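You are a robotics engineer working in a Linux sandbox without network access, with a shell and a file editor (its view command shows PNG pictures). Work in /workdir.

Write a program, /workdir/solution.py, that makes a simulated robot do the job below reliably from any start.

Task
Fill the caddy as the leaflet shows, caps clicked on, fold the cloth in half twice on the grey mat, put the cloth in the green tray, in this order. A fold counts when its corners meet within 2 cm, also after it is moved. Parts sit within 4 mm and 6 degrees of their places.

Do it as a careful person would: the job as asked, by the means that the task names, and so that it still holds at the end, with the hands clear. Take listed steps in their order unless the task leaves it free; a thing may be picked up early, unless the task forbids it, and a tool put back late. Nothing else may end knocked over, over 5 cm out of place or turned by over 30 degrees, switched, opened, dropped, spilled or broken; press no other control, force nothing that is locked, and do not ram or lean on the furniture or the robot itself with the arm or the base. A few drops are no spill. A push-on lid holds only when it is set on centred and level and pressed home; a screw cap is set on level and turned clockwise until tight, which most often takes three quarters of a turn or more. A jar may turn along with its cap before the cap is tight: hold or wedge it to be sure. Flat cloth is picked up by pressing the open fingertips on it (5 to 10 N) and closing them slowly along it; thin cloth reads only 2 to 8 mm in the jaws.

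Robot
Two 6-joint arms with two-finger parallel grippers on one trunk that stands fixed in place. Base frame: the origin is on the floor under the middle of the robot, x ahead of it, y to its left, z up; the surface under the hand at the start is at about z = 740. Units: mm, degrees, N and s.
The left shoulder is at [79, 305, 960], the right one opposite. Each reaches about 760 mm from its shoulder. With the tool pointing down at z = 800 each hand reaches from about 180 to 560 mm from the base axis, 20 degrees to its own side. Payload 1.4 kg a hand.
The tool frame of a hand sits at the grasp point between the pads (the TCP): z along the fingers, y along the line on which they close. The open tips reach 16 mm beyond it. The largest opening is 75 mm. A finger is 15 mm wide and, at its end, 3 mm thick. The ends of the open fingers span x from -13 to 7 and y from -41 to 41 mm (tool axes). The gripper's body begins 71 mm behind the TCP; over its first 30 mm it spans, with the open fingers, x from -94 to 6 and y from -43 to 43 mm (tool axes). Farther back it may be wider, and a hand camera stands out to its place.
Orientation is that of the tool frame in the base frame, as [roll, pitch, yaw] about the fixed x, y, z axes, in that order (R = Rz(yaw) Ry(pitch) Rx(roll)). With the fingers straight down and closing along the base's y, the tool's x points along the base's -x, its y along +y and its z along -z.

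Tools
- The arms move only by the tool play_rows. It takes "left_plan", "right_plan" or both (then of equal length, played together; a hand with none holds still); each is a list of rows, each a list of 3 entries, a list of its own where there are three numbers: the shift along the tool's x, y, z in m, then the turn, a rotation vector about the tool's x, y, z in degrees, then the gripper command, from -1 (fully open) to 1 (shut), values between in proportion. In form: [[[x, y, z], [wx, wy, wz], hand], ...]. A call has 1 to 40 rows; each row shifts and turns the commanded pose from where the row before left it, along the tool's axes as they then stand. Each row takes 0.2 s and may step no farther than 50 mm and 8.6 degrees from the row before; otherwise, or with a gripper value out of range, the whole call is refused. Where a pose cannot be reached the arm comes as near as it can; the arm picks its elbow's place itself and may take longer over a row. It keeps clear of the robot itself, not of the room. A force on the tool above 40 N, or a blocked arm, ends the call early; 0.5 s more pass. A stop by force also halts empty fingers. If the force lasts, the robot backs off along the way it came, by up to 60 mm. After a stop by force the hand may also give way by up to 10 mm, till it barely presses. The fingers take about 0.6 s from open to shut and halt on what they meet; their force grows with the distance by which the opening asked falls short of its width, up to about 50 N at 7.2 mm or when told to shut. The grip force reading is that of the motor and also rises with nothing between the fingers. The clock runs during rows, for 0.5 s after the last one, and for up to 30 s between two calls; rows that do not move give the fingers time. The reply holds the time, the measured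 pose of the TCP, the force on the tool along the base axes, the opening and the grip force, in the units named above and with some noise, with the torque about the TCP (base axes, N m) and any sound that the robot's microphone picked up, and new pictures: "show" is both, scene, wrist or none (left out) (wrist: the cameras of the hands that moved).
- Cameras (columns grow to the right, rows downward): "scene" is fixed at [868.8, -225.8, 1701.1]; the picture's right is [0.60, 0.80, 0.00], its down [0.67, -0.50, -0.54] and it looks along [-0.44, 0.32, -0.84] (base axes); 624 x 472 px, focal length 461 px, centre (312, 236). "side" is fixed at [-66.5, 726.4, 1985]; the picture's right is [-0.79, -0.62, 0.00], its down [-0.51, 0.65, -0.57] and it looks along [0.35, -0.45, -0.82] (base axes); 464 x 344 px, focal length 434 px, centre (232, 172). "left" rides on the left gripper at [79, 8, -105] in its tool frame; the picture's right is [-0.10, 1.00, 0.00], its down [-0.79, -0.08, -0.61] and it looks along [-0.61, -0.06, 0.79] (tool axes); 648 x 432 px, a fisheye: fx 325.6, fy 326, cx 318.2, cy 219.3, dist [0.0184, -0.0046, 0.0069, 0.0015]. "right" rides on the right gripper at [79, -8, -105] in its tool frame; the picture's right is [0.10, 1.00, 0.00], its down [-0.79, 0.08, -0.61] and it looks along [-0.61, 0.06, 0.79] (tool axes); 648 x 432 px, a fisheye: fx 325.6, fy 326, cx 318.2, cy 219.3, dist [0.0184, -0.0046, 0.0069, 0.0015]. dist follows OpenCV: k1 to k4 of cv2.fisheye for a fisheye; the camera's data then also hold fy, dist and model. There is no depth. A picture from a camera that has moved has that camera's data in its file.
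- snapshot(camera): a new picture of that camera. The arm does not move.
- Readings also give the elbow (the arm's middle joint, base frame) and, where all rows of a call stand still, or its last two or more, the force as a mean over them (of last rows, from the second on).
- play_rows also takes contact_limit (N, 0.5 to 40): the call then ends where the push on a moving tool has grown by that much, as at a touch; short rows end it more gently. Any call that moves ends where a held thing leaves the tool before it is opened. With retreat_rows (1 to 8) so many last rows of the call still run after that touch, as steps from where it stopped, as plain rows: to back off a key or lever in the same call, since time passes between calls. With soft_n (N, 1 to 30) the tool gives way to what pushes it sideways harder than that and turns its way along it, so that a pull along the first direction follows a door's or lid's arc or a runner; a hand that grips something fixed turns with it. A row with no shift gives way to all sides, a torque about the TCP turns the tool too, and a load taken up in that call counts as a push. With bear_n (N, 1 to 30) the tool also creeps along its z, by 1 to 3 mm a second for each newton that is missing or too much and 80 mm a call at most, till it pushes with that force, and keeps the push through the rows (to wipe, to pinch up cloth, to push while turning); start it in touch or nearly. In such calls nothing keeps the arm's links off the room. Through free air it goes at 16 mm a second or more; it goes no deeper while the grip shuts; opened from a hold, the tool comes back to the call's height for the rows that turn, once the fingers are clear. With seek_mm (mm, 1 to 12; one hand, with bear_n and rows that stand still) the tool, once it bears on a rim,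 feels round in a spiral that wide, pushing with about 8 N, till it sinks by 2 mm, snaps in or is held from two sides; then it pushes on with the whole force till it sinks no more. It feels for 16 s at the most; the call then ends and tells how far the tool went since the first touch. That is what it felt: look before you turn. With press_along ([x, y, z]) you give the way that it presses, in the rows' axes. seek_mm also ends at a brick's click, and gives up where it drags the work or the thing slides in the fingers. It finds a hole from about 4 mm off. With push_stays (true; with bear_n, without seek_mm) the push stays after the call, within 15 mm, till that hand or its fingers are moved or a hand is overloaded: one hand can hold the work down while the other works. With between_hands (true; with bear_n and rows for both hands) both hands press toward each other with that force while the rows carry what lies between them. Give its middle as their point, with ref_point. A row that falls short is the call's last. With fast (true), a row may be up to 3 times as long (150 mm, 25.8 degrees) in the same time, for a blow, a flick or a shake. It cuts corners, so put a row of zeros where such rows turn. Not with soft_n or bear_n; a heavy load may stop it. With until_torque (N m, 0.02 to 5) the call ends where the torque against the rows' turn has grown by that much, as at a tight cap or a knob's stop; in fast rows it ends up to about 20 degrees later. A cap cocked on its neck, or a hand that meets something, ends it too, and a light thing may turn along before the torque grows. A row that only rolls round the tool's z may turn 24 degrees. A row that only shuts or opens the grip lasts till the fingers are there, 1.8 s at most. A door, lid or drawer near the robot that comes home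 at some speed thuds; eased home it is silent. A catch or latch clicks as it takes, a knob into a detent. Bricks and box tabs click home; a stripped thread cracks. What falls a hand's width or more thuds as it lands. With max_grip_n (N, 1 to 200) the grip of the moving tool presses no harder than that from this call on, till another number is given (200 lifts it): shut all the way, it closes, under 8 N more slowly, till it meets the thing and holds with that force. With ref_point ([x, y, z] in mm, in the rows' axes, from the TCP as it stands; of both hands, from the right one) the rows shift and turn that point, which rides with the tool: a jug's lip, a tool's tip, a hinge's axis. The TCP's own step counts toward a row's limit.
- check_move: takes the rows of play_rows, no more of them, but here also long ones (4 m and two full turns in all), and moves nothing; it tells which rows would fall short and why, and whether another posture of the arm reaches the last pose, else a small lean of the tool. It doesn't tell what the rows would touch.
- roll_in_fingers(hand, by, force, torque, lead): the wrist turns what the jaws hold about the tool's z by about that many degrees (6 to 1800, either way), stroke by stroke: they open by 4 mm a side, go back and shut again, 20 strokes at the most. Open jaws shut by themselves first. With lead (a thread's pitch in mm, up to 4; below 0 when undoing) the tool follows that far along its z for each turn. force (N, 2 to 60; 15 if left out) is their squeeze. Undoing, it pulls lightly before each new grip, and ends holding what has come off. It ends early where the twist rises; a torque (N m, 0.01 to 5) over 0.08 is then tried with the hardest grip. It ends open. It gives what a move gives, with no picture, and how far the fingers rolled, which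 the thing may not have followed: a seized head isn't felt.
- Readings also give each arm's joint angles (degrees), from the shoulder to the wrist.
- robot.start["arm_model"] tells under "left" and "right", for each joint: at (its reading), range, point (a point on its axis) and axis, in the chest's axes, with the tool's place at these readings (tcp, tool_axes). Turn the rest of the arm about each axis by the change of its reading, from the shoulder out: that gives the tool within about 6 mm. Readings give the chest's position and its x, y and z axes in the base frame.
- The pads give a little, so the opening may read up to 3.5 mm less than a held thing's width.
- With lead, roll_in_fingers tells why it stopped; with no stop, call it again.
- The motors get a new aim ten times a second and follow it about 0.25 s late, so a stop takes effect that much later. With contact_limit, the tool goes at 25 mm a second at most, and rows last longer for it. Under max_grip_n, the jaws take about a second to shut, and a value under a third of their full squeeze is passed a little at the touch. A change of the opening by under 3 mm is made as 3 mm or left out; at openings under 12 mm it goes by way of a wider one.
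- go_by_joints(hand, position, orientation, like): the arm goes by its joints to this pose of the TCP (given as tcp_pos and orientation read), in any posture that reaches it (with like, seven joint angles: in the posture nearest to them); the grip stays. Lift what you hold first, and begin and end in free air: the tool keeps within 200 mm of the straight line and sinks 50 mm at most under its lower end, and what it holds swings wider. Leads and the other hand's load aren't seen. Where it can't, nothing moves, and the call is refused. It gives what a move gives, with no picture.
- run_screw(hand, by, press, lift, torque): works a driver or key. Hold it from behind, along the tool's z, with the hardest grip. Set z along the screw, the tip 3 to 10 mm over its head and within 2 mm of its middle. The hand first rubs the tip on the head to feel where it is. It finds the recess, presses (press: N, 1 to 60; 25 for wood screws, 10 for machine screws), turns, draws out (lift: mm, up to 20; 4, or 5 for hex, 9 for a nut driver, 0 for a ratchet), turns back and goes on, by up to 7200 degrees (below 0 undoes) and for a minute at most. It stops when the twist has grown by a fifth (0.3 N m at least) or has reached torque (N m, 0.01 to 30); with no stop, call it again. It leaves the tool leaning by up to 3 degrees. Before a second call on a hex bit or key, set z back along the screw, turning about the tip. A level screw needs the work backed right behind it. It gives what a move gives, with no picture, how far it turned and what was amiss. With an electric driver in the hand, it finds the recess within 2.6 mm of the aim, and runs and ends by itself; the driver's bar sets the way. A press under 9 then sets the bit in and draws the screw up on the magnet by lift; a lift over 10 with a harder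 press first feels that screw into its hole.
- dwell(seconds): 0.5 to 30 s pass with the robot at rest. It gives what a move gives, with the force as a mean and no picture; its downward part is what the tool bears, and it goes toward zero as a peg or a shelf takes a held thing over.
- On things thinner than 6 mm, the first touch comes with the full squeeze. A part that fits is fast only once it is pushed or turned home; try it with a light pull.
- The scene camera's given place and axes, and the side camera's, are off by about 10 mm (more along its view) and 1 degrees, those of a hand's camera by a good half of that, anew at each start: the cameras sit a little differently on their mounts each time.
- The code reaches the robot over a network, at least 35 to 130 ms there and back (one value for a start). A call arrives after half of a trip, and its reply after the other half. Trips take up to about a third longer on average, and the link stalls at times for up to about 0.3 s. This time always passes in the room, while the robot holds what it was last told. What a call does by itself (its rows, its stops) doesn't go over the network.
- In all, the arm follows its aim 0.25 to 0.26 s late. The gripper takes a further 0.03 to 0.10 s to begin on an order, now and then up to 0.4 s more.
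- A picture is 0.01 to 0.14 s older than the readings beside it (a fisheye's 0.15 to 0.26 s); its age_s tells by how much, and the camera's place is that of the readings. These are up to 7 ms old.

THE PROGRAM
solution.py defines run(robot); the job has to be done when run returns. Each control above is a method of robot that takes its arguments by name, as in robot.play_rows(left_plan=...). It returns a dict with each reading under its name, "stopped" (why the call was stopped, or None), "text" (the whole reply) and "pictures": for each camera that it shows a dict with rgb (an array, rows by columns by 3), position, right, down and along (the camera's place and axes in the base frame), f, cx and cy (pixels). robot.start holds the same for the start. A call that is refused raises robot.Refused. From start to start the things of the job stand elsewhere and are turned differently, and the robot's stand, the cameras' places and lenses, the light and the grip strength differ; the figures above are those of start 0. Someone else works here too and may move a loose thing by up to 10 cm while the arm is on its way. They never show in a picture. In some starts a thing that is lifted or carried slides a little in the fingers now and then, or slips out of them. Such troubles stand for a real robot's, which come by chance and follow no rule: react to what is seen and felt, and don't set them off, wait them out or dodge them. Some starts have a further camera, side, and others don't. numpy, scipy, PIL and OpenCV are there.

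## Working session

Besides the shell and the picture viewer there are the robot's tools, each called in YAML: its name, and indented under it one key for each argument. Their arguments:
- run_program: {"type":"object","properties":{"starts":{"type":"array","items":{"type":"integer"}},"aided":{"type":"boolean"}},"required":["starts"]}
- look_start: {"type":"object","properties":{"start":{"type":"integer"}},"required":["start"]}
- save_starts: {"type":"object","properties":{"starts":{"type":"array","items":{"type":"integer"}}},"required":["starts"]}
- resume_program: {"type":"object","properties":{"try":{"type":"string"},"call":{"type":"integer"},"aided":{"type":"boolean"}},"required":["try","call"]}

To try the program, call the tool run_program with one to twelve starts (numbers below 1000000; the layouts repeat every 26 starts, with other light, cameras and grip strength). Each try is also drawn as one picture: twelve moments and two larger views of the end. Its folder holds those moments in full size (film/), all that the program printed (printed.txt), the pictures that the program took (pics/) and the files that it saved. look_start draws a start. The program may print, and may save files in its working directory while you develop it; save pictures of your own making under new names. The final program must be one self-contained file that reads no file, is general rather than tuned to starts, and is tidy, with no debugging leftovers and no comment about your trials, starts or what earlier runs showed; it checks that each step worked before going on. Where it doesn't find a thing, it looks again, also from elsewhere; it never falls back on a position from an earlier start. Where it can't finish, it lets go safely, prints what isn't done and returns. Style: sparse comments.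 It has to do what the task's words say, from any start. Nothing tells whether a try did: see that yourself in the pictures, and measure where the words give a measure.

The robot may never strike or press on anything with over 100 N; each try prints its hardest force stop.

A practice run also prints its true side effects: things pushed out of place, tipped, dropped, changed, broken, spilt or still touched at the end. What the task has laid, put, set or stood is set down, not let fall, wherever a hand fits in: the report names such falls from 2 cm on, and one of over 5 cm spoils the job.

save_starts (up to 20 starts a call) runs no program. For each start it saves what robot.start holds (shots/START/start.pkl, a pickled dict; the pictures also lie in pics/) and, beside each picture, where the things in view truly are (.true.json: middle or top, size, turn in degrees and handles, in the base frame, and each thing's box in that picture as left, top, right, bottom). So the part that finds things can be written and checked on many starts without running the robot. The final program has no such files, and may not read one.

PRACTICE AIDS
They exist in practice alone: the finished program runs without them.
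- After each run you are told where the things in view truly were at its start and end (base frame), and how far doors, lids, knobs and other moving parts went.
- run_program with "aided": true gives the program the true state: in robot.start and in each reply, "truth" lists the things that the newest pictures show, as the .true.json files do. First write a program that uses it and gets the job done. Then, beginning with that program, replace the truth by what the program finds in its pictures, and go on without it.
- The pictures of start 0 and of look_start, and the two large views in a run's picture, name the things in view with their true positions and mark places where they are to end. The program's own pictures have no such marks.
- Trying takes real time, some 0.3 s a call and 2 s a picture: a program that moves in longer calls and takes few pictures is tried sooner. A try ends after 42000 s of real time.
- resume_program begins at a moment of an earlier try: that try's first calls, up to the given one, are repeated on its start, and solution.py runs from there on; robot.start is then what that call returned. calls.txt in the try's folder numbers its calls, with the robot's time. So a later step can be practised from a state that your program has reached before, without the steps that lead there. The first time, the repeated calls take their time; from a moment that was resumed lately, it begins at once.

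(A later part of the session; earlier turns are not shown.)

```bash
cd /workdir && cat dev/cl.py dev/cm.py dev/cl4.py dev/cl9.py dev/cl10.py dev/cl11.py; cat off.py build.py mock.py
```

```text
def fingertip(R):
    return np.array([.75 - 6.25 * np.clip(R[2, 0] / .1, -1, 1), 0, 16])
def touching(spot, R):
    return Pose(spot - R @ fingertip(R), R)
def tipped(R, way, lean):
    return turn(-lean * np.cross(UP, way)) @ R
def level(p, z=MAT): return np.r_[p[:2], z]
class Lab(Survey):
    def shot(self, tag, cams=('scene',)):
        for c in cams:
            r = self.robot.snapshot(camera=c); cv2.imwrite('s_%03d_%s.png' % (self.robot.n, tag), r['pictures'][c]['rgb'][..., ::-1])
        self.tell(tag)
    def tell(self, tag):
        C = self.corners(); t = self.robot.truth['cloth']
        log(tag, ' '.join('%.0f,%.0f,%.0f' % (*c[:2], c[2] - MAT) for c in C), 'top %.0f' % (t.get('top_z') - MAT), t.get('lies_open'), 'd', ' '.join('%.0f' % norm(C[i] - C[j]) for i, j in ((0, 3), (1, 2), (0, 1), (3, 2))))
    def setup(self):
        if not self.things: self.furnish()
        self.robot.snapshot(camera='scene'); T = self.robot.truth; m = T['grey mat']['top']
        self.W = self.mat * flat(m[0], m[1], MAT).inv()
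    def corners(self):
        return self.W.carry(np.array(self.robot.truth['cloth']['own_corners']))
    def peek(self, tag, arms=None):
        arms = arms or self.arms
        r = self.play({a: [a.order] for a in arms}, show='wrist')
        for a in arms: cv2.imwrite('v_%03d_%s_%s.png' % (self.robot.n, tag, a.side[0]), r['pictures'][a.side]['rgb'][..., ::-1])
        self.tell(tag); return [View(a, r['pictures'][a.side]['rgb']) for a in arms]
    def ground(self, p):
        return MAT if np.abs(self.mat.inv().carry(p[None])[0, :2]).max() < MAT_HALF + 2 else TABLE
    def scoop(self, arm, edge, way, R, h=20, out=12, force=10, rows=10, bias=1., anchor=1.):
        w = h + out; mid = edge + way * (h - out) / 2
        zi, zo = self.ground(edge + way * h) + bias, self.ground(edge - way * out)
        R = tipped(R, way, np.degrees((zi - zo) / w)); tip = fingertip(R); spot = level(mid, (zi + zo) / 2)
        self.travel(arm, arm.joints(touching(spot + 30 * UP, R))); self.grip([arm], w)
        self.glide(arm, touching(spot + 7 * UP, R)); self.settle(arm, spot + 5 * UP, tip, 1.2)
        self.nudge(arm, -6 * UP, tip, free=False)
        self.play({arm: np.linspace(arm.order, self.bearing_on(arm, -force * UP, tip), 4)[1:]}); p0 = (arm.tool() * Pose(tip)).p
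        for k in range(5):
            try:
                dq = np.r_[np.linalg.solve(arm.levers(tip)[:, :3], way * anchor * arm.opening / 2), 0, 0, 0]; n = max(int(rows * arm.opening / w), 1); t = np.r_[np.arange(1, n + 1) / n, 1, 1]
                o = arm.order if k == 0 else self.bearing_on(arm, -force * UP, tip); g0 = jaw(arm.opening)
                self.play({arm: o + np.outer(t, dq)}, g0 + t * (1 - g0)); break
            except Halted as e: log('halt', arm.opening)
        self.play({arm: np.linspace(arm.order, arm.q, 4)[1:]}); arm.lead[:] = 0
        log(arm.side, 'pinch z %.1f' % p0[2], 'slid %.1f' % (((arm.tool() * Pose(tip)).p - p0) @ way), 'opening', arm.opening)
        return arm.opening > 1.
    def carry(self, goals, step=15):
        n = int(max(max(norm(g.p - a.tool().p) / step, norm(turn_of(a.tool().R.T @ g.R)) / 4) for a, g in goals.items())) + 1
        paths = {a: a.joints(a.tool().toward(g, np.arange(1, n + 1) / n)) for a, g in goals.items()}
        if min(slack(p).min() for p in paths.values()) < 0: log('SLACK', [slack(p).min() for p in paths.values()])
        try: self.follow(paths)
        except Halted as e: log('halt', e); self.follow({a: p[-1:] for a, p in paths.items()})
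    def reach(self, arm, spot, R, way, leans=range(0, 70, 3), room=3):
        for lean in leans:
            T = touching(spot, tipped(R, way, lean))
            if slack(arm.joints(T)) > room: return T
        raise Stuck('no reach')
    def rel(self, tag, way, idx):
        C = self.corners()
        for a, i in idx.items():
            d = C[i] - (a.tool() * Pose(fingertip(a.tool().R))).p; log('  ', tag, a.side, 'corner-tip', np.array([d @ way, d @ np.cross(UP, way), d[2]]), a.opening)
    def follow(self, paths, free=True):
        for k in range(4):
            try: return super().follow(paths, free)
            except Halted as e:
                if 'held thing' not in str(e): raise
                log('lost'); paths = {a: p[norm(p - a.q).argmin():] for a, p in paths.items()}; n = min(map(len, paths.values())); paths = {a: p[-n:] for a, p in paths.items()}
def variant(V):
    f = '/workdir/tmp/variant'; k = int(open(f).read()); open(f, 'w').write(str(k + 1)); log('VARIANT', k); return V[k % len(V)]
class Lab2(Lab):
    def fingers(self, arm, way):
        T = arm.tool(); f = T.carry(fingertip(T.R) + np.array([[0, 1, 0], [0, -1, 0]]) * arm.opening / 2); return f[np.argsort(f @ way)]
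    def scoop(self, arm, edge, way, R, h=55, out=12, force=8, side=3., lean=4., stages=3, rows=3):
        w = h + out; R = tipped(R, way, lean); tip = fingertip(R); spot = level(edge + way * (h - out) / 2, self.ground(edge - way * out) + w / 2 * np.radians(lean))
        self.travel(arm, arm.joints(touching(spot + 45 * UP, R))); self.grip([arm], w)
        self.glide(arm, touching(spot + 11 * UP, R)); self.settle(arm, spot + 9 * UP, tip, 1.2)
        self.nudge(arm, -9 * UP, tip, free=False)
        self.play({arm: np.linspace(arm.order, self.bearing_on(arm, -force * UP, tip), 4)[1:]})
        tr = []
        for s in range(stages + 1):
            f = self.fingers(arm, way); tr.append('%.0f/%.1f %.0f/%.1f' % ((f[0] - edge) @ way, f[0, 2], (f[1] - edge) @ way, f[1, 2]))
            if s == stages: break
            target = w * (1 - (s + 1) / stages); d = max(arm.opening - target, 0)
            dq = np.r_[np.linalg.solve(arm.levers(tip)[:, :3], way * d / 4), 0, 0, 0]
            try: self.play({arm: [self.bearing_on(arm, -force * UP + side * way, tip) + dq]})
            except Halted as e: log('   halt A', str(e)[:40], arm.opening)
            try: self.play({arm: [arm.order] * rows}, np.linspace(arm.grip, jaw(target), rows + 1)[1:])
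            except Halted as e: log('   halt B', str(e)[:40], arm.opening)
        self.play({arm: np.linspace(arm.order, arm.q, 4)[1:]}); arm.lead[:] = 0
        log('  ', arm.side, tr, 'opening', arm.opening)
        return arm.opening > 1.
    def release(self, arms, way, width=40, comb=45, rise=15):
        T = {a: a.tool() for a in arms}
        t = np.arange(1, 6) / 5
        self.play({a: a.orders(a.joints(T[a].toward(T[a].shifted(way * width / 2), t))) for a in arms}, 1 + t * (jaw(width) - 1))
        self.peek('open', arms)
        self.carry({a: T[a].shifted(way * (width / 2 + comb) + rise * UP) for a in arms}, 10); self.peek('comb', arms)
        self.carry({a: a.tool().shifted(45 * UP) for a in arms})
    def reach(self, arm, spot, R, way, room=4):
        lean, pitch = np.mgrid[-30:66:3, -30:60:3].reshape(2, -1)
        Rs = turn(-lean[:, None] * np.cross(UP, way)) @ turn(pitch[:, None] * way) @ R
        tips = np.stack([.75 - 6.25 * np.clip(Rs[:, 2, 0] / .1, -1, 1), 0 * lean, 16 + 0 * lean], -1)
        T = Pose(spot - (Rs @ tips[..., None])[..., 0], Rs); q = arm.joints(T); ok = np.nonzero(slack(q) > room)[0]
        low = carry_balls(T[ok], hand_balls(arm.side, 40)); ok = ok[(low[..., 2] - low[..., 3]).min(-1) > min(spot[2] - 14, MAT + 12)]
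        if not len(ok): raise Stuck('no reach')
        k = ok[np.argmin((lean ** 2 + .3 * pitch ** 2)[ok])]; self.tilt = lean[k], pitch[k]
        return T[k]
    def tip(self, a): T = a.tool(); return (T * Pose(fingertip(T.R))).p
    def release(self, arms, way, R, width=40, comb=45, rise=15, lead=1.):
        p = {a: self.tip(a) for a in arms}; t = np.arange(1, 6) / 5
        self.play({a: a.orders(a.joints(a.tool().toward(self.reach(a, p[a] + way * width / 2 * lead, R[a], way), t))) for a in arms}, 1 + t * (jaw(width) - 1))
        self.peek('open', arms)
        self.carry({a: self.reach(a, p[a] + way * (width / 2 * lead + comb) + rise * UP, R[a], way) for a in arms}, 10); self.tell('comb'); log('tilt', self.tilt)
        self.carry({a: self.reach(a, self.tip(a) + 45 * UP, R[a], way) for a in arms})
    def touch(self, arm, spot, R, force, width=0):
        tip = fingertip(R)
        self.travel(arm, arm.joints(touching(spot + 40 * UP, R))); self.grip([arm], width)
        self.glide(arm, touching(spot + 12 * UP, R)); self.settle(arm, spot + 10 * UP, tip, 1.2)
        self.nudge(arm, -10 * UP, tip, free=False)
        self.play({arm: np.linspace(arm.order, self.bearing_on(arm, -force * UP, tip), 4)[1:]}); return tip
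    def spread(self, arm, spot, way, R, force=5, side=2., width=72, stages=3):
        tip = self.touch(arm, spot, R, force, 6); tr = []
        for s in range(stages + 1):
            f = self.fingers(arm, way); tr.append('%.0f/%.1f %.0f/%.1f' % ((f[0] - spot) @ way, f[0, 2], (f[1] - spot) @ way, f[1, 2]))
            if s == stages: break
            target = width * (s + 1) / stages; t = np.arange(5) / 4
            dq = np.r_[np.linalg.solve(arm.levers(tip)[:, :3], way * (target - arm.opening) / 2), 0, 0, 0]
            self.play({arm: self.bearing_on(arm, -force * UP + side * way, tip) + np.outer(t, dq)}, arm.grip + t * (jaw(target) - arm.grip))
        self.play({arm: np.linspace(arm.order, arm.q, 4)[1:]}); arm.lead[:] = 0; log('  spread', tr)
        self.carry({arm: self.reach(arm, self.tip(arm) + 45 * UP, R, way)})
    def gaze(self, arm, spot, az, down, dist, tag):
        ray = np.cos(np.radians(down)) * heading(az) - np.sin(np.radians(down)) * UP; best = None
        for roll in range(-180, 180, 15):
            x = unit(np.cross(ray, UP)); cam = Pose(spot - dist * ray, np.c_[x, np.cross(ray, x), ray] @ rot(2, roll) @ rot(0, -14))
            q = arm.joints(cam * arm.mount.inv())
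            if slack(q) > 4:
                g = gap(self.obstacles(arm) + self.other(arm).solids(), arm.balls(q, 75), 60)
                if g > 25 and (best is None or abs(roll) < best[0]): best = abs(roll), q
        if best is None: log('no gaze', tag); return
        self.travel(arm, best[1]); self.grip([arm], 75); v = self.look(arm); cv2.imwrite('g_%03d_%s.png' % (self.robot.n, tag), v.rgb[..., ::-1])
        self.gazes = getattr(self, 'gazes', []) + [(tag, v, self.corners())]; return v
def run(robot):
    robot = Rec(robot); b = restore(Lab, robot)
    try:
        P = variant([dict(h=20, cv=10, short=14, F=10)])
        b.setup(); NL, NR, FR, FL = [level(c) for c in b.corners()]; b.tell('start')
        u = unit(FL + FR - NL - NR); v = np.cross(UP, u); L = 306
        R = {b.left: aim(bearing(u) - 90, 8), b.right: aim(bearing(u) + 90, 8)}; sg = {b.left: 1, b.right: -1}; src = {b.left: NL, b.right: NR}
        for a in b.arms:
            for k in range(3):
                c = level(b.corners()[int(a is b.right)])
                if b.scoop(a, c - sg[a] * v * P['cv'], u, R[a], P['h'] + 6 * k, 12, P['F']): break
                b.glide(a, a.tool().shifted(25 * UP)); b.peek('miss', [a])
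        b.carry({a: a.tool().shifted(40 * UP + 20 * u) for a in b.arms}); b.peek('lift'); b.rel('lift', u, {b.left: 0, b.right: 1})
        u0 = b.mat.R[:, 0]; v0 = b.mat.R[:, 1]; far = b.on_mat(-20, 0); R = {b.left: aim(bearing(u0) - 90, 8), b.right: aim(bearing(u0) + 90, 8)}
        half = norm(b.left.tool().p - b.right.tool().p) / 2 - 4
        hold = far - 200 * u0 + 185 * UP
        for k in range(3):
            b.carry({a: b.reach(a, hold + sg[a] * v0 * half, R[a], u0) for a in b.arms}); b.peek('drag')
            NL, NR, FR, FL = [level(c) for c in b.corners()]; ex = ((FL + FR) / 2 - far) @ u0
            if ex < 15: break
            hold = hold - ex * u0
        b.shot('dragged'); v = unit(FL - FR); u = np.cross(v, UP); dst = {b.left: FL - v * P['cv'], b.right: FR + v * P['cv']}
        R = {b.left: aim(bearing(u) - 90, 8), b.right: aim(bearing(u) + 90, 8)}
        for back, up in ((150, 130), (80, 62), (P['short'], 7)):
            G = {a: b.reach(a, dst[a] - back * u + up * UP, R[a], u) for a in b.arms}; b.carry(G)
        log('lean', [np.degrees(np.arcsin(g.R[:, 2] @ u)) for g in G.values()]); b.peek('laid'); b.rel('laid', u, {b.left: 0, b.right: 1})
        b.grip(b.arms, 30); b.peek('open')
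        b.carry({a: a.tool().shifted(50 * UP) for a in b.arms}); b.peek('up')
        b.park(b.left); b.park(b.right); b.shot('end'); checkpoint(b, 'fold1')
    except Exception: print(traceback.format_exc()[-600:])
def run(robot):
    robot = Rec(robot); b = restore(Lab2, robot)
    try:
        P = {**dict(cv=14, h=55, comb=40, rise=8, width=40, pitch=0, cross=0), **variant(eval(open('/workdir/tmp/variants').read()))}; h = P['h']
        b.setup(); C = b.corners(); a = b.left if P['cross'] else b.right; src, dst = [1, 2], [0, 3]
        A = level(C[src].mean(0)); B = level(C[dst].mean(0)); u = unit(B - A); v = -np.cross(UP, u)
        A = A + u * min((C[src] - A) @ u); R = aim(bearing(v), P['pitch'])
        b.scoop(a, A - v * P['cv'], u, R, h); end = B - v * P['cv'] - h * u
        for k, (du, dv, up, yaw, lean) in enumerate(P['path']):
            R = tipped(aim(bearing(v) + yaw, P['pitch']), heading(bearing(u) + yaw), lean)
            b.carry({a: b.reach(a, end + du * u + dv * v + up * UP, R, u)})
            if k in P['shots']: b.shot('k%d' % k); log('tip', b.tip(a))
        b.release([a], u, {a: R}, P['width'], P['comb'], P['rise'], P.get('lead', 1)); b.peek('up', [a])
        b.park(a); b.shot('end'); checkpoint(b, 'fold2')
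    except Exception: print(traceback.format_exc()[-300:])
def run(robot):
    robot = Rec(robot); b = restore(Lab2, robot)
    try:
        P = {**dict(h=45, out=12, force=5, side=1, up=70, back=130), **variant(eval(open('/workdir/tmp/variants').read()))}
        b.setup(); a = b.right; b.tell('start')
        V = b.tour(b.left, b.corners().mean(0) - [70, 70, 0], 2, 60); b.park(b.left); x, y, _ = b.mat.p
        O = cloth_outline(V, Map(x - 260, x + 260, y - 260, y + 260, 2), MAT + 8); Q = corners_of(O); log('quad', Q.round().tolist())
        Q = Q[np.argsort(Q[:, 1])]; F = level(Q[:2].mean(0)); v = unit(level(Q[0] - Q[1], 0)); v *= np.sign(v[0]); u = np.cross(UP, v)
        R = aim(bearing(v), 0); b.scoop(a, F, u, R, P['h'], P['out'], P['force'], P['side'], 4.); p = b.tip(a); b.peek('grip', [a])
        tv = b.tray.pose.R[:, np.abs(b.tray.pose.R[0, :2]).argmax()]; tv = tv * np.sign(tv[0]); tu = np.cross(UP, tv); c = level(b.tray.pose.p, 744) - 8 * tv; R2 = aim(bearing(tv), 0)
        end = c - 50 * tu
        for k, (spot, Rk) in enumerate(((p + 30 * UP - 5 * u, R), (p + P['up'] * UP - 60 * u, R), (end + P['back'] * tu + (P['up'] + 10) * UP, R2), (end + 50 * tu + 60 * UP, R2), (end + 14 * UP, R2))):
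            b.carry({a: b.reach(a, spot, Rk, tu)})
            if k in (1, 2, 4): b.shot('k%d' % k); log(b.tilt, b.tip(a), a.opening)
        b.grip([a], 40); b.tell('open'); b.carry({a: b.reach(a, b.tip(a) + 60 * UP, R2, tu)}); b.peek('up', [a]); b.park(a); b.shot('end')
    except Exception: print(traceback.format_exc()[-300:])
def run(robot):
    robot = Rec(robot); b = restore(Lab2, robot)
    try:
        b.setup(); b.tell('start'); B = level(b.corners()[[0, 3]].mean(0)); u = heading(90); v = heading(0)
        for phase in 'ab':
            for az, down in ((-90, 50), (0, 55), (-45, 50), (-90, 80)): b.gaze(b.left, B - 15 * u - 15 * v, az, down, 170, '%s_%d_%d' % (phase, az, down))
            if phase == 'a':
                R = aim(0, 0); b.spread(b.left, B - 85 * u - 18 * v + 4 * UP, u, R); b.tell('ironed')
        b.park(b.left); b.shot('end'); dump(b.gazes, 'gazes.pkl')
    except Exception: print(traceback.format_exc()[-300:])
from lib import *
import pickle,glob,sys,time
from mont import mont
import camlib
np.set_printoptions(precision=2,suppress=True,linewidth=170)
def load(f):
    f=open(f,'rb');L=[]
    while True:
        try:L.append(pickle.load(f))
        except EOFError:return L
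def start_of(d):
    st=load(d+'/log.pkl')[0][3]
    for p in st['pictures'].values(): p['rgb']=cv2.imdecode(p['png'],1)
    return st
def survey(d,side,sel=slice(None)):
    arm=Arm(side,start_of(d));V=[]
    for s,q,o,rgb in pickle.load(open(d+'/survey.pkl','rb'))[0]:
        if s==side: arm.q,arm.opening=q,o;V.append(View(arm,rgb))
    return arm,V[sel]
def cal(s,side='left'): return pickle.load(open(f'tmp/cal_{s}_{side}.pkl','rb'))
def to_world(mat,T):
    m=T['grey mat']['top'];return mat*flat(m[0],m[1],MAT).inv()
def bench(run,tag='cal',cls=None):
    f=sorted(glob.glob(f'/workdir/runs/{run}/ck_*_{tag}_*.pkl'),key=lambda f:int(f.split('ck_')[1].split('_')[0]))[-1]
    cls=cls or globals().get('Job') or Survey
    b=cls.__new__(cls);b.__dict__.update(undump(f));return b
def ortho(views,x0,x1,y0,y1,step,z=742):
    g=Map(x0,x1,y0,y1,step);L=g.layers(views,z)
    im=np.stack([consensus(L[...,k]) for k in (2,1,0)],-1)
    return np.ascontiguousarray(np.uint8(np.clip(im[::-1,::-1]*220,0,255))),lambda p:(int((y1-p[1])/step),int((x1-p[0])/step))
import sys,glob
parts=[open(f).read().strip('\n') for f in sorted(glob.glob('/workdir/src/[a-z]_*.py'))]
def join(parts): return '\n\n\n'.join(parts)+'\n'
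open('/workdir/lib.py','w').write(join(parts+[open('/workdir/dev/rec.py').read()]))
if len(sys.argv)>1 and sys.argv[1]=='final': open('/workdir/solution.py','w').write(join(parts))
elif len(sys.argv)>1: open('/workdir/solution.py','w').write(join(parts+[open('/workdir/dev/'+f+'.py').read() for f in ['rec']+sys.argv[1:]]))
# mock.py RUN CALL : smoke-tests solution.py on a kinematic stand-in (pictures are stale)
import sys,os,pickle,json,shutil,importlib.util,numpy as np,camlib
from off import load,start_of,inverse,slack,pose_of,turn,Rotation,SHOULDER
run,call=sys.argv[1],int(sys.argv[2]);s=int(run.split('start')[1])
st0=camlib.start(s);last=[r for n,name,kw,r in load(f'runs/{run}/log.pkl') if n<=call and 'left_tcp_pos' in r][-1];T=list(camlib.truth(s).values())
class Mock:
    class Refused(Exception):pass
    def __init__(m): m.s=dict(last);m.s['pictures']=st0['pictures'];m.start=dict(m.s);m.n=0
    def snapshot(m,camera): return dict(pictures=st0['pictures'],truth=T,text='')
    def check_move(m,**k): return dict(text='every row is in reach',stopped=None)
    def play_rows(m,left_plan=None,right_plan=None,**k):
        for side,plan in(('left',left_plan),('right',right_plan)):
            if plan is None: continue
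            assert 1<=len(plan)<=40;p,R=pose_of(m.s,side)
            for d,w,g in plan:
                assert np.linalg.norm(d)<=.05 and np.linalg.norm(w)<=8.6 and abs(g)<=1,(d,w,g)
                p=p+R@d*1000;R=R@turn(w)
            q=inverse(side,p,R);z=-1 if side=='left' else 1
            m.s.update({side+'_tcp_pos':p.tolist(),side+'_orientation':Rotation.from_matrix(R).as_euler('xyz',degrees=True).tolist(),side+'_grip_width':max(2,(1-g)*37.5),side+'_joint angles':[z*q[0],q[1],0,q[2],q[3],90-z*q[4],z*q[5]]})
        m.s['clock']+=1;return dict(m.s,stopped=None,text='',truth=T)
v=open('tmp/variant').read();os.makedirs('tmp/mock',exist_ok=True);os.chdir('tmp/mock')
import runpy;runpy.run_path('/workdir/solution.py')['run'](Mock());open('/workdir/tmp/variant','w').write(v);print(open('out.txt').read()[-int(sys.argv[3]) if len(sys.argv)>3 else -300:])
```

```bash
cd /workdir && cat src/e_calib.py; cat layouts.py; python3 layouts.py; cat camlib.py; cat runs/011_start1/calls.txt | cut -c1-120 | tail -5
```

```text
def match_features(views):
    """Points seen in three or more views: for each sighting its view, pixel, point and blur."""
    sift = cv2.SIFT_create(1500, contrastThreshold=.015, enable_precise_upscale=True)
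    spots, sizes, looks = [], [], []
    for view in views:
        keys, look = sift.detectAndCompute(cv2.cvtColor(view.rgb, cv2.COLOR_RGB2GRAY), cv2.erode(view.clear, np.ones((9, 9))))
        spots.append(np.array([k.pt for k in keys]))
        sizes.append([k.size for k in keys])
        looks.append(np.sqrt(look / look.sum(1, keepdims=True)))
    rays = [view.lens.rays(uv) for view, uv in zip(views, spots)]
    first = np.cumsum([0] + [len(uv) for uv in spots])
    links = []
    for i, j in combinations(range(len(views)), 2):
        normals = unit(np.cross(views[i].pose.p - views[j].pose.p, rays[i] @ views[i].pose.R.T))
        likeness = (looks[i] @ looks[j].T) * (np.abs(normals @ views[j].pose.R @ rays[j].T) < .1)
        a, b = np.arange(len(likeness)), likeness.argmax(1)
        best, mutual = likeness[a, b], likeness.argmax(0)[b] == a
        likeness[a, b] = 0
        good = mutual & (1 - best < .55 * (1 - likeness.max(1)))
        a, b = a[good], b[good]
        if len(a) >= 15:
            _, agree = cv2.findEssentialMat(rays[i][a, :2] / rays[i][a, 2:], rays[j][b, :2] / rays[j][b, 2:], np.eye(3), cv2.RANSAC, .99, .003)
            if agree is not None and agree.sum() >= 12:
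                links.append(np.c_[a + first[i], b + first[j]][agree.ravel() > 0])
    if not links:
        raise Stuck('the pictures have nothing in common')
    links = np.concatenate(links)
    _, point = sparse.csgraph.connected_components(sparse.coo_matrix((np.ones(len(links)), links.T), shape=(first[-1],) * 2), False)
    keep = np.bincount(point)[point] >= 3
    shot = np.repeat(np.arange(len(views)), np.diff(first))
    return shot[keep], np.concatenate(spots)[keep], np.unique(point[keep], return_inverse=True)[1], .25 + .04 * np.concatenate(sizes)[keep]


def block_rows(blocks, columns, width):
    n, height, k = blocks.shape
    rows = np.repeat(np.arange(n * height), k)
    return sparse.csr_matrix((blocks.ravel(), (rows, np.repeat(columns, height, 0).ravel())), shape=(n * height, width))


def find_mat(views):
    grid = Map(120, 950, -650, 500, 6)
    size = lambda x, y: np.maximum(np.abs(x), np.abs(y)) - MAT_HALF
    pattern = lambda x, y: share(np.abs(size(x, y) - 9) < 9) - share(np.abs(size(x, y) + 9) < 9) - share(size(x, y) < 0)
    found = []
    for z in MAT + np.arange(-36, 37, 9):
        white = consensus(np.clip((grid.layers(views, z).min(-1) - .72) * 8, -1, 1), least=2)
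        found.append((*grid.peaks(*grid.search([(white, 300, pattern)], np.arange(-45, 45, 1.5)), 1, 1)[0], z))
    score, x, y, yaw, z = max(found)
    if score < 1.5:
        raise Stuck('the grey mat was not found')
    return flat(x, y, z, yaw)


class Calibration:
    """Bundle adjustment of an arm's joint offsets, camera and stand, from features and the edges of the mat."""

    def __init__(self, arm, views):
        self.arm, self.views, self.given = arm, views, arm.lens.K.copy()
        self.shot, self.uv, self.point, self.blur = match_features(views)
        self.angles = np.array([view.q for view in views])
        self.spread = np.r_[.01, [2.] * 5, [5.] * 3, [.5] * 3, [.5] * 4, [30.] * 3, [3.] * 3, [.05] * self.angles.size]
        self.x = np.zeros(len(self.spread))
        self.stand = Pose()
        self.gather = sparse.csr_matrix((np.ones(len(self.point)), (self.point, np.arange(len(self.point)))))
        eyes = self.cameras(self.x)[self.shot]
        ray = (eyes.R @ arm.lens.rays(self.uv)[..., None])[..., 0]
        across = np.eye(3) - ray[:, :, None] * ray[:, None, :]
        self.points = np.linalg.solve(self.total(across) + 1e-6 * np.eye(3), self.total(across @ eyes.p[..., None]))[..., 0]

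    def total(self, values):
        return (self.gather @ values.reshape(len(self.point), -1)).reshape((-1,) + values.shape[1:])

    def cameras(self, x):
        arm, foot = self.arm, SHOULDER[self.arm.side]
        arm.offsets, arm.lens.K = x[:6].copy(), self.given + x[12:16]
        arm.mount = Pose(MOUNT[arm.side][0] + x[6:9], turn(x[9:12]) @ MOUNT[arm.side][1])
        arm.base = self.stand * Pose(foot + x[16:19], turn(x[19:22])) * Pose(-foot)
        return arm.tool(self.angles + x[22:].reshape(-1, 6)) * arm.mount

    def slopes(self, eyes, shot, points):
        """Pixels of points, their slopes by the point and by the cameras, and the columns of the latter."""
        lens, eyes = self.arm.lens, eyes[shot]
        reach = points - eyes.p
        local = (reach[:, None] @ eyes.R)[:, 0]
        seen = lens.pixels(local)
        by_point = np.stack([(lens.pixels(local + 1e-3 * e) - seen) / 1e-3 for e in np.eye(3)], -1) @ eyes.inv().R
        by_lens = [((seen - lens.K[2:]) / lens.K[:2])[:, None] * np.eye(2), np.ones((len(seen), 1, 1)) * np.eye(2)]
        columns = np.c_[6 * shot[:, None] + np.arange(6), np.tile(self.angles.size + np.arange(4), (len(seen), 1))]
        return seen, by_point, np.concatenate([-by_point, np.cross(by_point, reach[:, None])] + by_lens, -1), columns

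    def mat_terms(self, eyes, mat, reach):
        found = []
        for shot, view in enumerate(self.views):
            outline = placed(rim(rectangle(-MAT_HALF, MAT_HALF, -MAT_HALF, MAT_HALF, 0), 8), mat)
            outline[np.sum((view.pose.p - outline[:, 0]) * outline[:, 2], 1) > 0, 0, 2] = TABLE
            uv, normal, strength = view.edges(outline, reach)
            inner, outer = (sample(view.colour, uv + k * normal) for k in (-3.5, 3.5))
            good = (strength > .05) & (np.ptp(inner, axis=1) < .25 * inner.max(1)) & (outer.min(1) > .55) & (inner.min(1) > .2)
            found.append((np.full(good.sum(), shot), outline[good, 0], uv[good], normal[good]))
        shot, points, uv, normal = map(np.concatenate, zip(*found))
        seen, _, by_eye, columns = self.slopes(eyes, shot, points)
        miss = np.sum((seen - uv) * normal, 1)
        weight = 1 / (1 + (miss / (.4 * reach)) ** 2) / .7
        self.mat_miss = miss
        return block_rows(weight[:, None, None] * (normal[:, None] @ by_eye), columns, self.angles.size + 4), weight * miss

    def step(self, leeway, mat=None, reach=2):
        moved = [self.cameras(self.x + 1e-4 * e) for e in np.eye(len(self.x))]
        eyes = self.cameras(self.x)
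        motion = np.array([np.c_[m.p - eyes.p, np.radians(turn_of(m.R @ eyes.inv().R))].ravel() for m in moved]).T / 1e-4
        motion = np.r_[motion, np.eye(len(self.x))[12:16]]
        seen, by_point, by_eye, columns = self.slopes(eyes, self.shot, self.points[self.point])
        self.miss = norm(seen - self.uv)
        weight = (1 / (1 + (self.miss / (leeway * self.blur)) ** 2) / self.blur)[:, None, None]
        A = block_rows(weight * by_eye, columns, len(motion))
        B = block_rows(weight * by_point, 3 * self.point[:, None] + np.arange(3), self.points.size)
        error = ((seen - self.uv) * weight[:, 0]).ravel()
        self.loose = np.linalg.inv(self.total(weight ** 2 * np.swapaxes(by_point, 1, 2) @ by_point) + 1e-4 * np.eye(3))
        V, W = sparse.bsr_matrix((self.loose, np.arange(len(self.points)), np.arange(len(self.points) + 1))), A.T @ B
        H, pull = A.T @ A - W @ V @ W.T, A.T @ error - W @ (V @ (B.T @ error))
        if mat:
            C, miss = self.mat_terms(eyes, mat, reach)
            H, pull = H + C.T @ C, pull + C.T @ miss
        self.H = motion.T @ H.toarray() @ motion + np.diag(self.spread ** -2)
        change = -np.linalg.solve(self.H, motion.T @ pull + self.x / self.spread ** 2)
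        self.x += change
        self.points -= (V @ (B.T @ error + W.T @ (motion @ change))).reshape(-1, 3)
        self.cameras(self.x)
        for view, q in zip(self.views, self.angles + self.x[22:].reshape(-1, 6)):
            view.q = q
            view.update()

    def solve(self, mat=None):
        """Calibrates the arm. The mat, where another arm has found it, ties both to one frame."""
        whites = np.array([view.white() for view in self.views])
        self.arm.lens.cast = np.median(whites / whites.mean(1, keepdims=True), 0).astype(np.float32)
        for leeway in (40, 20, 10, 6, 4, 3):
            self.step(leeway)
        own = find_mat(self.views)
        mat = mat or Pose([*own.p[:2], MAT], own.R)
        self.stand = mat * flat(0, 0, 0, 90 * round(bearing((mat.inv() * own).R[:, 0]) / 90)) * own.inv()
        self.points = self.stand.carry(self.points)
        self.step(3)
        for reach in (14, 10, 6, 4, 3, 2, 2):
            self.step(max(reach, 2), mat, reach)
        if np.median(self.miss) > 1 or np.sum(np.abs(self.mat_miss) < 1) < 20 * len(self.views):
            raise Stuck('the pictures do not fit together')
        return mat

    def undo(self):
        self.stand = Pose()
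        self.cameras(0 * self.x)

    def landmarks(self):
        return self.points[(np.trace(self.loose, axis1=1, axis2=2) < 4) & (self.total(1. * (self.miss < 1)) >= 3)]
from camlib import *
for s in range(26):
    T=truth(s)
    def f(n):
        t=T.get(n)
        if t is None: return '-'
        m=t.get('centre') or t.get('top_centre') or [v for v in t.values() if isinstance(v,list) and len(v)==3][0]
        return '%d,%d'%(m[0],m[1])+(',%d'%t['yaw'] if 'yaw' in t and n not in ('board spray bottle','grey mat','tray') else '')
    print(s,' | '.join(f(n) for n in ['grey mat','marker caddy','board eraser','board spray bottle','black marker cap','blue marker cap','red marker cap','green marker cap','cloth','tray']))
print(T['grey mat'],T['tray'])
0 484,45 | 598,318,62 | 590,507,161 | 312,299 | 473,379,96 | 448,322,25 | 458,271,-10 | 359,366,-173 | 445,37 | 589,-276
1 584,-255 | 689,77,-174 | 657,225,-103 | 375,-120 | 454,25,161 | 392,-14,-91 | 631,-65,-139 | 362,231,118 | 613,-254 | 654,-588
2 484,-5 | 621,293,115 | 516,470,110 | 448,219 | 411,278,159 | 315,304,10 | 389,217,65 | 287,60,-91 | 471,-35 | 602,-321
3 484,-5 | 557,248,-171 | 669,444,115 | 512,400 | 531,483,92 | 363,272,-70 | 464,522,-166 | 273,469,80 | 473,-29 | 680,-327
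4 484,45 | 601,348,131 | 580,525,60 | 388,284 | 320,331,-85 | 431,357,-128 | 476,251,85 | 487,554,136 | 511,55 | 662,-274
5 434,-105 | 531,163,-99 | 517,336,-20 | 419,202 | 343,101,99 | 231,158,-84 | 426,338,-93 | 353,176,-27 | 416,-91 | 625,-400
6 434,-5 | 545,317,88 | 494,482,7 | 415,212 | 208,421,-66 | 341,232,-174 | 415,297,-3 | 333,305,-129 | 410,6 | 505,-336
7 484,-55 | 600,240,-34 | 492,425,103 | 419,254 | 304,213,-160 | 267,444,-97 | 596,382,16 | 416,181,-50 | 500,-75 | 533,-362
8 484,45 | 509,365,-87 | 637,502,-116 | 415,343 | 613,318,94 | 420,271,-88 | 431,579,-26 | 342,284,-119 | 509,49 | 582,-289
9 484,-5 | 582,322,65 | 562,470,-5 | 333,272 | 276,460,119 | 436,239,45 | 266,327,-142 | 263,205,-49 | 459,-14 | 659,-333
10 484,-5 | 579,254,-179 | 529,449,-17 | 423,208 | 666,360,-51 | 280,279,-36 | 370,283,-145 | 334,205,-9 | 518,-1 | 676,-319
11 484,-5 | 539,300,-90 | 629,298,-92 | 408,210 | 654,428,-149 | 272,336,53 | 321,265,180 | 325,205,-41 | 458,2 | 663,-322
12 534,95 | 571,362,-6 | 563,501,-7 | 325,233 | 327,352,163 | 429,307,-158 | 325,452,-124 | 723,469,-174 | 534,95 | 695,-223
13 484,45 | 539,350,-90 | 590,506,178 | 324,269 | 297,352,-135 | 408,255,131 | 680,458,-103 | 641,355,-53 | 471,13 | 588,-255
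14 484,-55 | 522,297,-86 | 652,215,-85 | 535,440 | 367,246,-37 | 290,194,41 | 377,160,153 | 428,218,-153 | 520,-78 | 715,-398
15 484,-55 | 584,212,44 | 639,396,-171 | 513,364 | 440,250,77 | 390,174,-156 | 291,245,103 | 272,350,65 | 450,-87 | 641,-386
16 434,-105 | 461,209,-90 | 592,278,123 | 276,198 | 455,365,0 | 239,141,23 | 629,163,-41 | 311,132,-89 | 464,-108 | 643,-401
17 484,-55 | 545,237,-96 | 605,419,142 | 338,228 | 270,293,165 | 417,198,142 | 645,216,117 | 354,155,98 | 521,-68 | 549,-382
18 584,-5 | 691,256,2 | 718,420,51 | 516,222 | 392,222,-145 | 440,222,-79 | 358,466,-42 | 533,302,-52 | 584,-5 | 759,-339
19 484,-5 | 594,340,20 | 714,474,-168 | 455,248 | 329,261,-118 | 257,318,-71 | 521,462,68 | 276,413,-89 | 507,-25 | 647,-322
20 434,-55 | 478,255,-85 | 468,405,8 | 364,215 | 289,151,169 | 383,150,16 | 564,329,-90 | 579,263,-129 | 396,-65 | 592,-380
21 484,-55 | 605,261,-141 | 635,418,-29 | 365,224 | 474,282,130 | 299,168,-164 | 459,169,7 | 377,165,116 | 524,-80 | 708,-372
22 534,-105 | 589,200,-90 | 595,369,-155 | 480,180 | 350,95,29 | 322,309,0 | 674,239,13 | 475,123,-176 | 582,-85 | 609,-443
23 484,-105 | 540,184,-91 | 633,368,-149 | 518,320 | 306,106,169 | 408,153,133 | 688,108,177 | 425,99,-174 | 439,-120 | 595,-416
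24 434,-105 | 494,211,-103 | 544,371,-23 | 612,156 | 314,115,28 | 235,128,-21 | 294,151,-113 | 276,432,-65 | 481,-129 | 644,-424
25 484,-55 | 531,236,-93 | 633,394,-176 | 641,237 | 423,211,-44 | 662,304,117 | 472,390,93 | 269,402,58 | 486,-24 | 612,-365
{'name': 'grey mat', 'top': [484.0, -55.0, 742.0], 'size': [380.0, 380.0], 'yaw': -90.0} {'name': 'tray', 'top': [612.0, -365.0, 744.0], 'size': [197.0, 197.0], 'yaw': -86.0}
import numpy as np, cv2, json, pickle, glob
def proj(c, P):
    P=np.asarray(P,float)
    Rm=np.array([c['right'],c['down'],c['along']])
    q=(P-np.array(c['position']))@Rm.T
    if c.get('model')=='fisheye':
        r=np.hypot(q[...,0],q[...,1]); th=np.arctan2(r,q[...,2]); k=c['dist']
        td=th*(1+k[0]*th**2+k[1]*th**4+k[2]*th**6+k[3]*th**8)
        s=td/np.maximum(r,1e-9)
        return np.stack([c['cx']+c['f']*q[...,0]*s,c['cy']+c['fy']*q[...,1]*s],-1)
    return np.stack([c['cx']+c['f']*q[...,0]/q[...,2],c['cy']+c['f']*q[...,1]/q[...,2]],-1)
def truth(s):
    T={}
    for f in glob.glob(f'/workdir/shots/{s}/pics/*.true.json'):
        for t in json.load(open(f))['things']: T[t['name']]=t
    return T
def start(s): return pickle.load(open(f'/workdir/shots/{s}/start.pkl','rb'))
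73 136.5 s play_rows
74 137.3 s play_rows
75 141.3 s play_rows
76 142.1 s play_rows
77 151.3 s play_rows
```

View /workdir/start0/pics/000_scene.png

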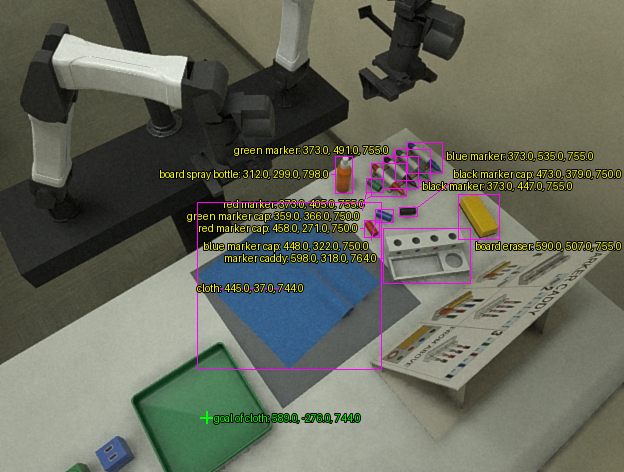

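```bash
cd /workdir && python3 -c "
import camlib,json
T=camlib.truth(0)
for k,v in T.items(): print(k,{a:b for a,b in v.items() if a not in('name','box')})
"; cat show.py; cat t13.py
```

```text
marker caddy {'centre': [598.0, 318.0, 764.0], 'size': [180.0, 100.0, 46.0], 'yaw': 62.0, 'tilt': 1, 'foot_top_z': [740.0, 788.0]}
black marker {'centre': [373.0, 447.0, 755.0], 'size': [18.0, 18.0, 128.0], 'yaw': -90.0, 'tilt': 90, 'foot_top_z': [745.0, 765.0]}
blue marker {'centre': [373.0, 535.0, 755.0], 'size': [18.0, 18.0, 128.0], 'yaw': -90.0, 'tilt': 90, 'foot_top_z': [745.0, 765.0]}
red marker {'centre': [373.0, 405.0, 755.0], 'size': [18.0, 18.0, 128.0], 'yaw': -90.0, 'tilt': 90, 'foot_top_z': [745.0, 765.0]}
green marker {'centre': [373.0, 491.0, 755.0], 'size': [18.0, 18.0, 128.0], 'yaw': -90.0, 'tilt': 90, 'foot_top_z': [745.0, 765.0]}
board eraser {'centre': [590.0, 507.0, 755.0], 'size': [110.0, 45.0, 31.0], 'yaw': 161.0, 'tilt': 0, 'foot_top_z': [740.0, 771.0]}
board spray bottle {'centre': [312.0, 299.0, 798.0], 'size': [38.0, 38.0, 116.0], 'yaw': 27.0, 'tilt': 0, 'foot_top_z': [740.0, 856.0]}
black marker cap {'centre': [473.0, 379.0, 750.0], 'size': [20.0, 20.0, 40.0], 'yaw': 96.0, 'tilt': 90, 'foot_top_z': [740.0, 760.0]}
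blue marker cap {'centre': [448.0, 322.0, 750.0], 'size': [20.0, 20.0, 40.0], 'yaw': 25.0, 'tilt': 90, 'foot_top_z': [740.0, 760.0]}
red marker cap {'centre': [458.0, 271.0, 750.0], 'size': [20.0, 20.0, 40.0], 'yaw': -10.0, 'tilt': 90, 'foot_top_z': [740.0, 760.0]}
green marker cap {'centre': [359.0, 366.0, 750.0], 'size': [20.0, 20.0, 40.0], 'yaw': -173.0, 'tilt': 90, 'foot_top_z': [740.0, 760.0]}
cloth {'centre': [445.0, 37.0, 744.0], 'corners': [[580.0, 196.0, 743.0], [273.0, 169.0, 741.0], [312.0, -134.0, 743.0], [617.0, -90.0, 743.0]], 'top_z': 758.0, 'own_corners': [[273.0, 169.0, 741.0], [312.0, -134.0, 743.0], [617.0, -90.0, 743.0], [580.0, 196.0, 743.0]], 'lies_open': 0.99}
grey mat {'top': [484.0, 45.0, 742.0], 'size': [380.0, 380.0], 'yaw': -90.0}
tray {'top': [589.0, -276.0, 744.0], 'size': [197.0, 197.0], 'yaw': -92.0}
import sys,glob,cv2
from mont import mont
# show.py out cols scale crop(x0,y0,x1,y1|-) patterns...
cols,scale,crop=int(sys.argv[1]),float(sys.argv[2]),sys.argv[3]
F=sum([sorted(glob.glob(p)) for p in sys.argv[4:]],[]);ims=[cv2.imread(f) for f in F]
if crop!='-': x0,y0,x1,y1=map(int,crop.split(','));ims=[i[y0:y1,x0:x1].copy() for i in ims]
mont(ims,cols,'tmp/a.png',scale,[f.split('/')[-1][:-4] for f in F])
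from off import *
NAME={'caddy':'marker caddy','eraser':'board eraser','bottle':'board spray bottle'}
MID={id(CADDY):23,id(ERASER):15.5,id(BOTTLE):58,id(MARKER):64,id(CAP):20,id(TRAY):4}
ims=[]
for s in (1,18,6,3):
    b=bench(f'011_start{s}');t0=time.time();b.furnish();T=camlib.truth(s);W=to_world(b.mat,T);print(s,time.time()-t0)
    out=[]
    for th in b.things:
        t=T[NAME.get(th.name,th.name.replace(' cap',' marker cap'))]
        if th.pose is None: out.append(th.name+' LOST');continue
        c=(W.inv()*th.pose).carry(np.array([[0,0,MID[id(th.shape)]]]))[0]
        out.append('%s %s %.2f'%(th.name,(c-(t.get('centre') or t['top'])).round().astype(int),th.score))
    print(' | '.join(out))
    V=sum(b.views.values(),[]);m=b.mat.p
    o=cloth_outline(V,Map(m[0]-300,m[0]+300,m[1]-300,m[1]+300,1.5),MAT+1.5);C=corners_of(o)
    C=W.inv().carry(np.c_[C,[743]*4]);print([ (C[norm(C-c).argmin()]-c)[:2].round().tolist() for c in np.array(T['cloth']['corners'])])
    v=b.views[b.right][5];im=v.rgb[...,::-1].copy()
    for S in b.fixtures[2:]:
        for u in v.pixels(S.pose.carry(along(rectangle(-S.half[0],S.half[0],-S.half[1],S.half[1],S.half[2]),6))): cv2.circle(im,tuple(u.astype(int)),1,(255,0,255),-1)
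        print('  board',S.half,S.pose.R[:,2],(W.inv()*S.pose).carry(np.array([[0,-S.half[1],S.half[2]]])))
    ims.append(im)
    dump(b.__dict__,f'tmp/fur_{s}.pkl')
mont(ims,2,'tmp/a.png',.8)
```

```bash
cd /workdir && cat > src/i_plan.py <<'EOF'
PAD = .75
SPINS = Pose(np.zeros(3), rot(2, np.arange(0, 360, 10)))
HALF_TURNS = Pose(np.zeros(3), rot(2, np.array([0, 180])))
UPRIGHT, OVERTURNED = Pose(), rot(1, 180)


class Holds:
    """Poses of a thing in the tool's frame, with the width between the jaws and how poor each hold is."""

    def __init__(self, pose, width, cost):
        self.pose, self.width, self.cost = pose, np.array(width, float), np.array(cost, float)

    def __getitem__(self, index):
        return Holds(self.pose[index], self.width[index], self.cost[index])


def holds_on(shape, stations, ends=()):
    """Holds across a thing at stations (x, z, width, cost), and by its two ends."""
    rows = [(*station, depth, 0, swing) for station in stations for depth in (7, 11) for swing in range(0, 360, 6)]
    x, z, width, cost, depth, roll, swing = np.array(rows + [(*station, 9, 90, 0) for station in ends], float).T
    R = rot(1, swing) @ rot(0, roll)
    pose = Pose(np.c_[PAD + 0 * x, 0 * x, depth] - (R @ np.c_[x, 0 * x, z][..., None])[..., 0], R)
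    body = hand_balls('left', OPEN)
    free = gap(shape.solids, carry_balls(pose.inv(), body[body[:, 3] > 0])) > 8
    return Holds(pose, width, cost + (depth > 9))[free]


HOLDS = {MARKER: holds_on(MARKER, [(0, 48, 18, 1), (0, 60, 18, 0), (0, 72, 18, .5), (0, 92, 17.3, 2)]),
         CAP: holds_on(CAP, [(0, 20, 20, 0), (0, 27, 20, .5)], [(0, 20, 39.5, 1)]),
         BOTTLE: holds_on(BOTTLE, [(0, 48, 36.5, 0), (0, 66, 36.5, 0), (0, 95, 22, 4)]),
         ERASER: holds_on(ERASER, [(x, 22, 44.5, abs(x) / 25) for x in (-44, -30, -15, 0, 15, 30, 44)])}
RESTS = {MARKER: [lying(-64, 0, 9, 0)], CAP: [lying(-20, 0, 10, 0), UPRIGHT], BOTTLE: [UPRIGHT], ERASER: [UPRIGHT]}


class Stance:
    """Where a hand takes or leaves a thing, and the way by which it comes and goes."""

    def __init__(self, arm, hold, width, where, way, cost):
        self.arm, self.hold, self.width, self.where, self.way, self.cost = arm, hold, width, where, way, cost
        self.tool = where * hold.inv()


class Planner(Survey):
    """Chooses how to take hold of things and where to put them down."""

    def surroundings(self, arm, skip):
        """What a hand must keep off at close quarters; the fingertips may graze the table."""
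        return [box(-2000, 2000, -2000, 2000, 0, TABLE - 4), box(-MAT_HALF, MAT_HALF, -MAT_HALF, MAT_HALF, -50, -4).at(self.mat)
                ] + self.obstacles(arm, skip)[1:]

    def stances(self, arm, thing, poses, holds, spare, lift, costs=0., apart=()):
        """For each hold the least cost of having the thing at one of the poses, and a function that gives that stance."""
        twins = HALF_TURNS if thing.shape is ERASER else SPINS
        wheres = poses[:, None] * twins[None]
        wheres = Pose(wheres.p.reshape(-1, 3), wheres.R.reshape(-1, 3, 3))
        tools = wheres[None] * holds.pose.inv()[:, None]
        h, k = np.nonzero(tools.R[..., 2, 2] < .1)
        reach = np.minimum(slack(arm.joints(tools[h, k])), slack(arm.joints(tools[h, k].shifted(lift * UP))))
        h, k, reach = (a[reach > 1.5] for a in (h, k, reach))
        solids = self.surroundings(arm, [thing, *apart])

        def room(index, shift):
            least = np.full(len(index), -1.)
            for width in np.unique(holds.width[h[index]]):
                same = holds.width[h[index]] == width
                q = arm.joints(tools[h[index[same]], k[index[same]]].shifted(shift[same]))
                balls = arm.balls(np.nan_to_num(q), width + spare)
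                balls[..., 3] += 4 * (balls[..., 3] > 0)
                least[same] = np.where(slack(q) > 0, gap(solids, balls, 14.), -1)
            return least

        def passage(index, way, least):
            for part in (0, .5, 1, .25):
                left = np.nonzero(least > 1.5)[0]
                least[left] = np.minimum(least[left], room(index[left], part * way[left]))
            return least

        index = np.arange(len(h))
        clear = passage(index, np.tile(lift * UP, (len(h), 1)), np.full(len(h), 14.))
        cost = np.full(tools.R.shape[:2], np.inf)
        cost[h, k] = np.where(clear > 1.5, 30 / np.maximum(clear, 1) + 15 / (np.minimum(reach, 25) + 1), np.inf)
        cost += np.repeat(costs + np.zeros(len(poses.p)), len(twins.R))
        best = cost.argmin(1)
        cost = cost.min(1)
        return cost, lambda i: Stance(arm, holds.pose[i], holds.width[i], wheres[best[i]], lift * UP, cost[i])
EOF
cat > tp.py <<'EOF'
from off import *
NAME={'caddy':'marker caddy','eraser':'board eraser','bottle':'board spray bottle'}
def fake(s,flip=0,cls=None):
    T=camlib.truth(s);cls=cls or Planner
    class R: start=camlib.start(s)
    b=cls(R);m=T['grey mat']['top'];b.mat=flat(m[0],m[1],MAT)
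    b.landmarks=[np.zeros(3)];b.locate=lambda *a:None;b.views={b.left:[],b.right:[]};b.furnish()
    for a in b.arms:a.q=PARK[a.side].copy()
    for th in b.things:
        t=T[NAME.get(th.name,th.name.replace(' cap',' marker cap'))];c=t.get('centre') or t['top']
        if th.shape is MARKER: th.pose=lying(*c,0)*Pose(-64*UP);b.fixtures+=[box(c[0]-64+x0,c[0]-64+x1,c[1]-24,c[1]+24,740,750) for x0,x1 in((16,27),(75,88))]
        elif th.shape is CAP: th.pose=lying(*c,t['yaw']+90+180*flip)*Pose(-20*UP)
        else: th.pose=flat(c[0],c[1],TABLE,t['yaw'])
    return b
def one(p): return Pose([p.p],[p.R])
def desc(st):
    q=st.arm.joints(st.tool);return 'tilt%.0f q5 %.0f q6 %.0f c%.1f'%(np.degrees(np.arccos(-st.tool.R[2,2])),q[4],q[5],st.cost)
if __name__=='__main__':
  for s in map(int,sys.argv[1:]):
    b=fake(s);print('start',s)
    for th in b.markers+b.caps+[b.bottle,b.eraser]:
        t0=time.time();C=b.caddy.pose;costs=0
        if th.shape is MARKER: G=one(C*Pose([*HOLES[th.colour][:2],FLOOR]));lift=55
        elif th.shape is CAP: G=one(C*Pose([*HOLES[th.colour][:2],FLOOR+100]));lift=40
        elif th.shape is BOTTLE: G=one(C*Pose(RING));lift=40
        else:
            L=[C*Pose(POCKET+[0,0,z+22*np.sin(np.radians(l))],rot(0,l)) for l in(0,8,15) for z in (0,4,8)];G=Pose([p.p for p in L],[p.R for p in L]);lift=40;costs=np.array([l/8+z/4 for l in(0,8,15) for z in (0,4,8)])
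        H=HOLDS[th.shape];out=[]
        for a in b.arms:
            c1,f1=b.stances(a,th,one(th.pose),H,14,45);c2,f2=b.stances(a,th,G,H,6,lift,costs);c=c1+c2+H.cost+99*(H.width==39.5);i=c.argmin()
            out.append('%s %d/%d '%(a.side[0],np.isfinite(c1).sum(),np.isfinite(c2).sum())+('%.1f [%s | %s]'%(c[i],desc(f1(i)),desc(f2(i))) if c[i]<90 else '-'))
        print('  %-13s %.1fs'%(th.name,time.time()-t0),*out);th.pose=G[0]
EOF
python3 build.py && python3 tp.py 0 18
```

```text
start 0
  black marker  3.1s l 64/154 15.1 [tilt24 q5 8 q6 18 c10.6 | tilt66 q5 60 q6 -51 c3.5] r 0/12 -
  blue marker   2.2s l 62/147 15.4 [tilt18 q5 9 q6 29 c9.8 | tilt72 q5 -60 q6 35 c4.6] r 0/0 -
  red marker    1.7s l 22/135 20.5 [tilt18 q5 4 q6 13 c14.8 | tilt72 q5 -54 q6 26 c2.7] r 0/0 -
  green marker  1.6s l 64/111 15.1 [tilt18 q5 8 q6 24 c9.5 | tilt72 q5 -23 q6 8 c4.6] r 0/0 -
  black cap     1.8s l 36/117 10.8 [tilt30 q5 -3 q6 5 c5.2 | tilt60 q5 60 q6 97 c4.2] r 0/16 -
  blue cap      1.7s l 74/112 9.6 [tilt6 q5 -6 q6 -102 c4.4 | tilt84 q5 -56 q6 9 c3.7] r 0/0 -
  red cap       1.7s l 116/100 9.3 [tilt6 q5 -6 q6 -74 c4.2 | tilt84 q5 -60 q6 10 c3.7] r 0/0 -
  green cap     1.4s l 71/92 11.2 [tilt18 q5 18 q6 -88 c4.7 | tilt72 q5 -72 q6 -100 c5.0] r 0/0 -
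  bottle        3.5s l 144/24 12.9 [tilt66 q5 -58 q6 -44 c2.7 | tilt66 q5 65 q6 106 c6.2] r 37/0 -
  eraser        0.9s l 80/48 17.6 [tilt48 q5 -34 q6 38 c2.7 | tilt49 q5 48 q6 -69 c13.2] r 0/0 -
start 18
  black marker  1.6s l 55/115 - r 0/0 -
  blue marker   1.1s l 50/48 - r 0/0 -
  red marker    1.0s l 57/11 - r 0/0 -
  green marker  0.9s l 49/0 - r 0/0 -
  black cap     1.4s l 26/84 18.7 [tilt20 q5 18 q6 31 c12.4 | tilt90 q5 -62 q6 0 c5.3] r 6/0 -
  blue cap      0.9s l 21/48 - r 4/0 -
  red cap       0.6s l 55/30 11.1 [tilt6 q5 -2 q6 -16 c4.2 | tilt84 q5 -71 q6 17 c6.0] r 0/0 -
  green cap     0.4s l 27/0 - r 0/0 -
  bottle        2.6s l 146/20 6.3 [tilt66 q5 -25 q6 12 c2.7 | tilt66 q5 41 q6 -22 c3.5] r 26/0 -
  eraser        0.5s l 0/65 - r 0/0 -
```

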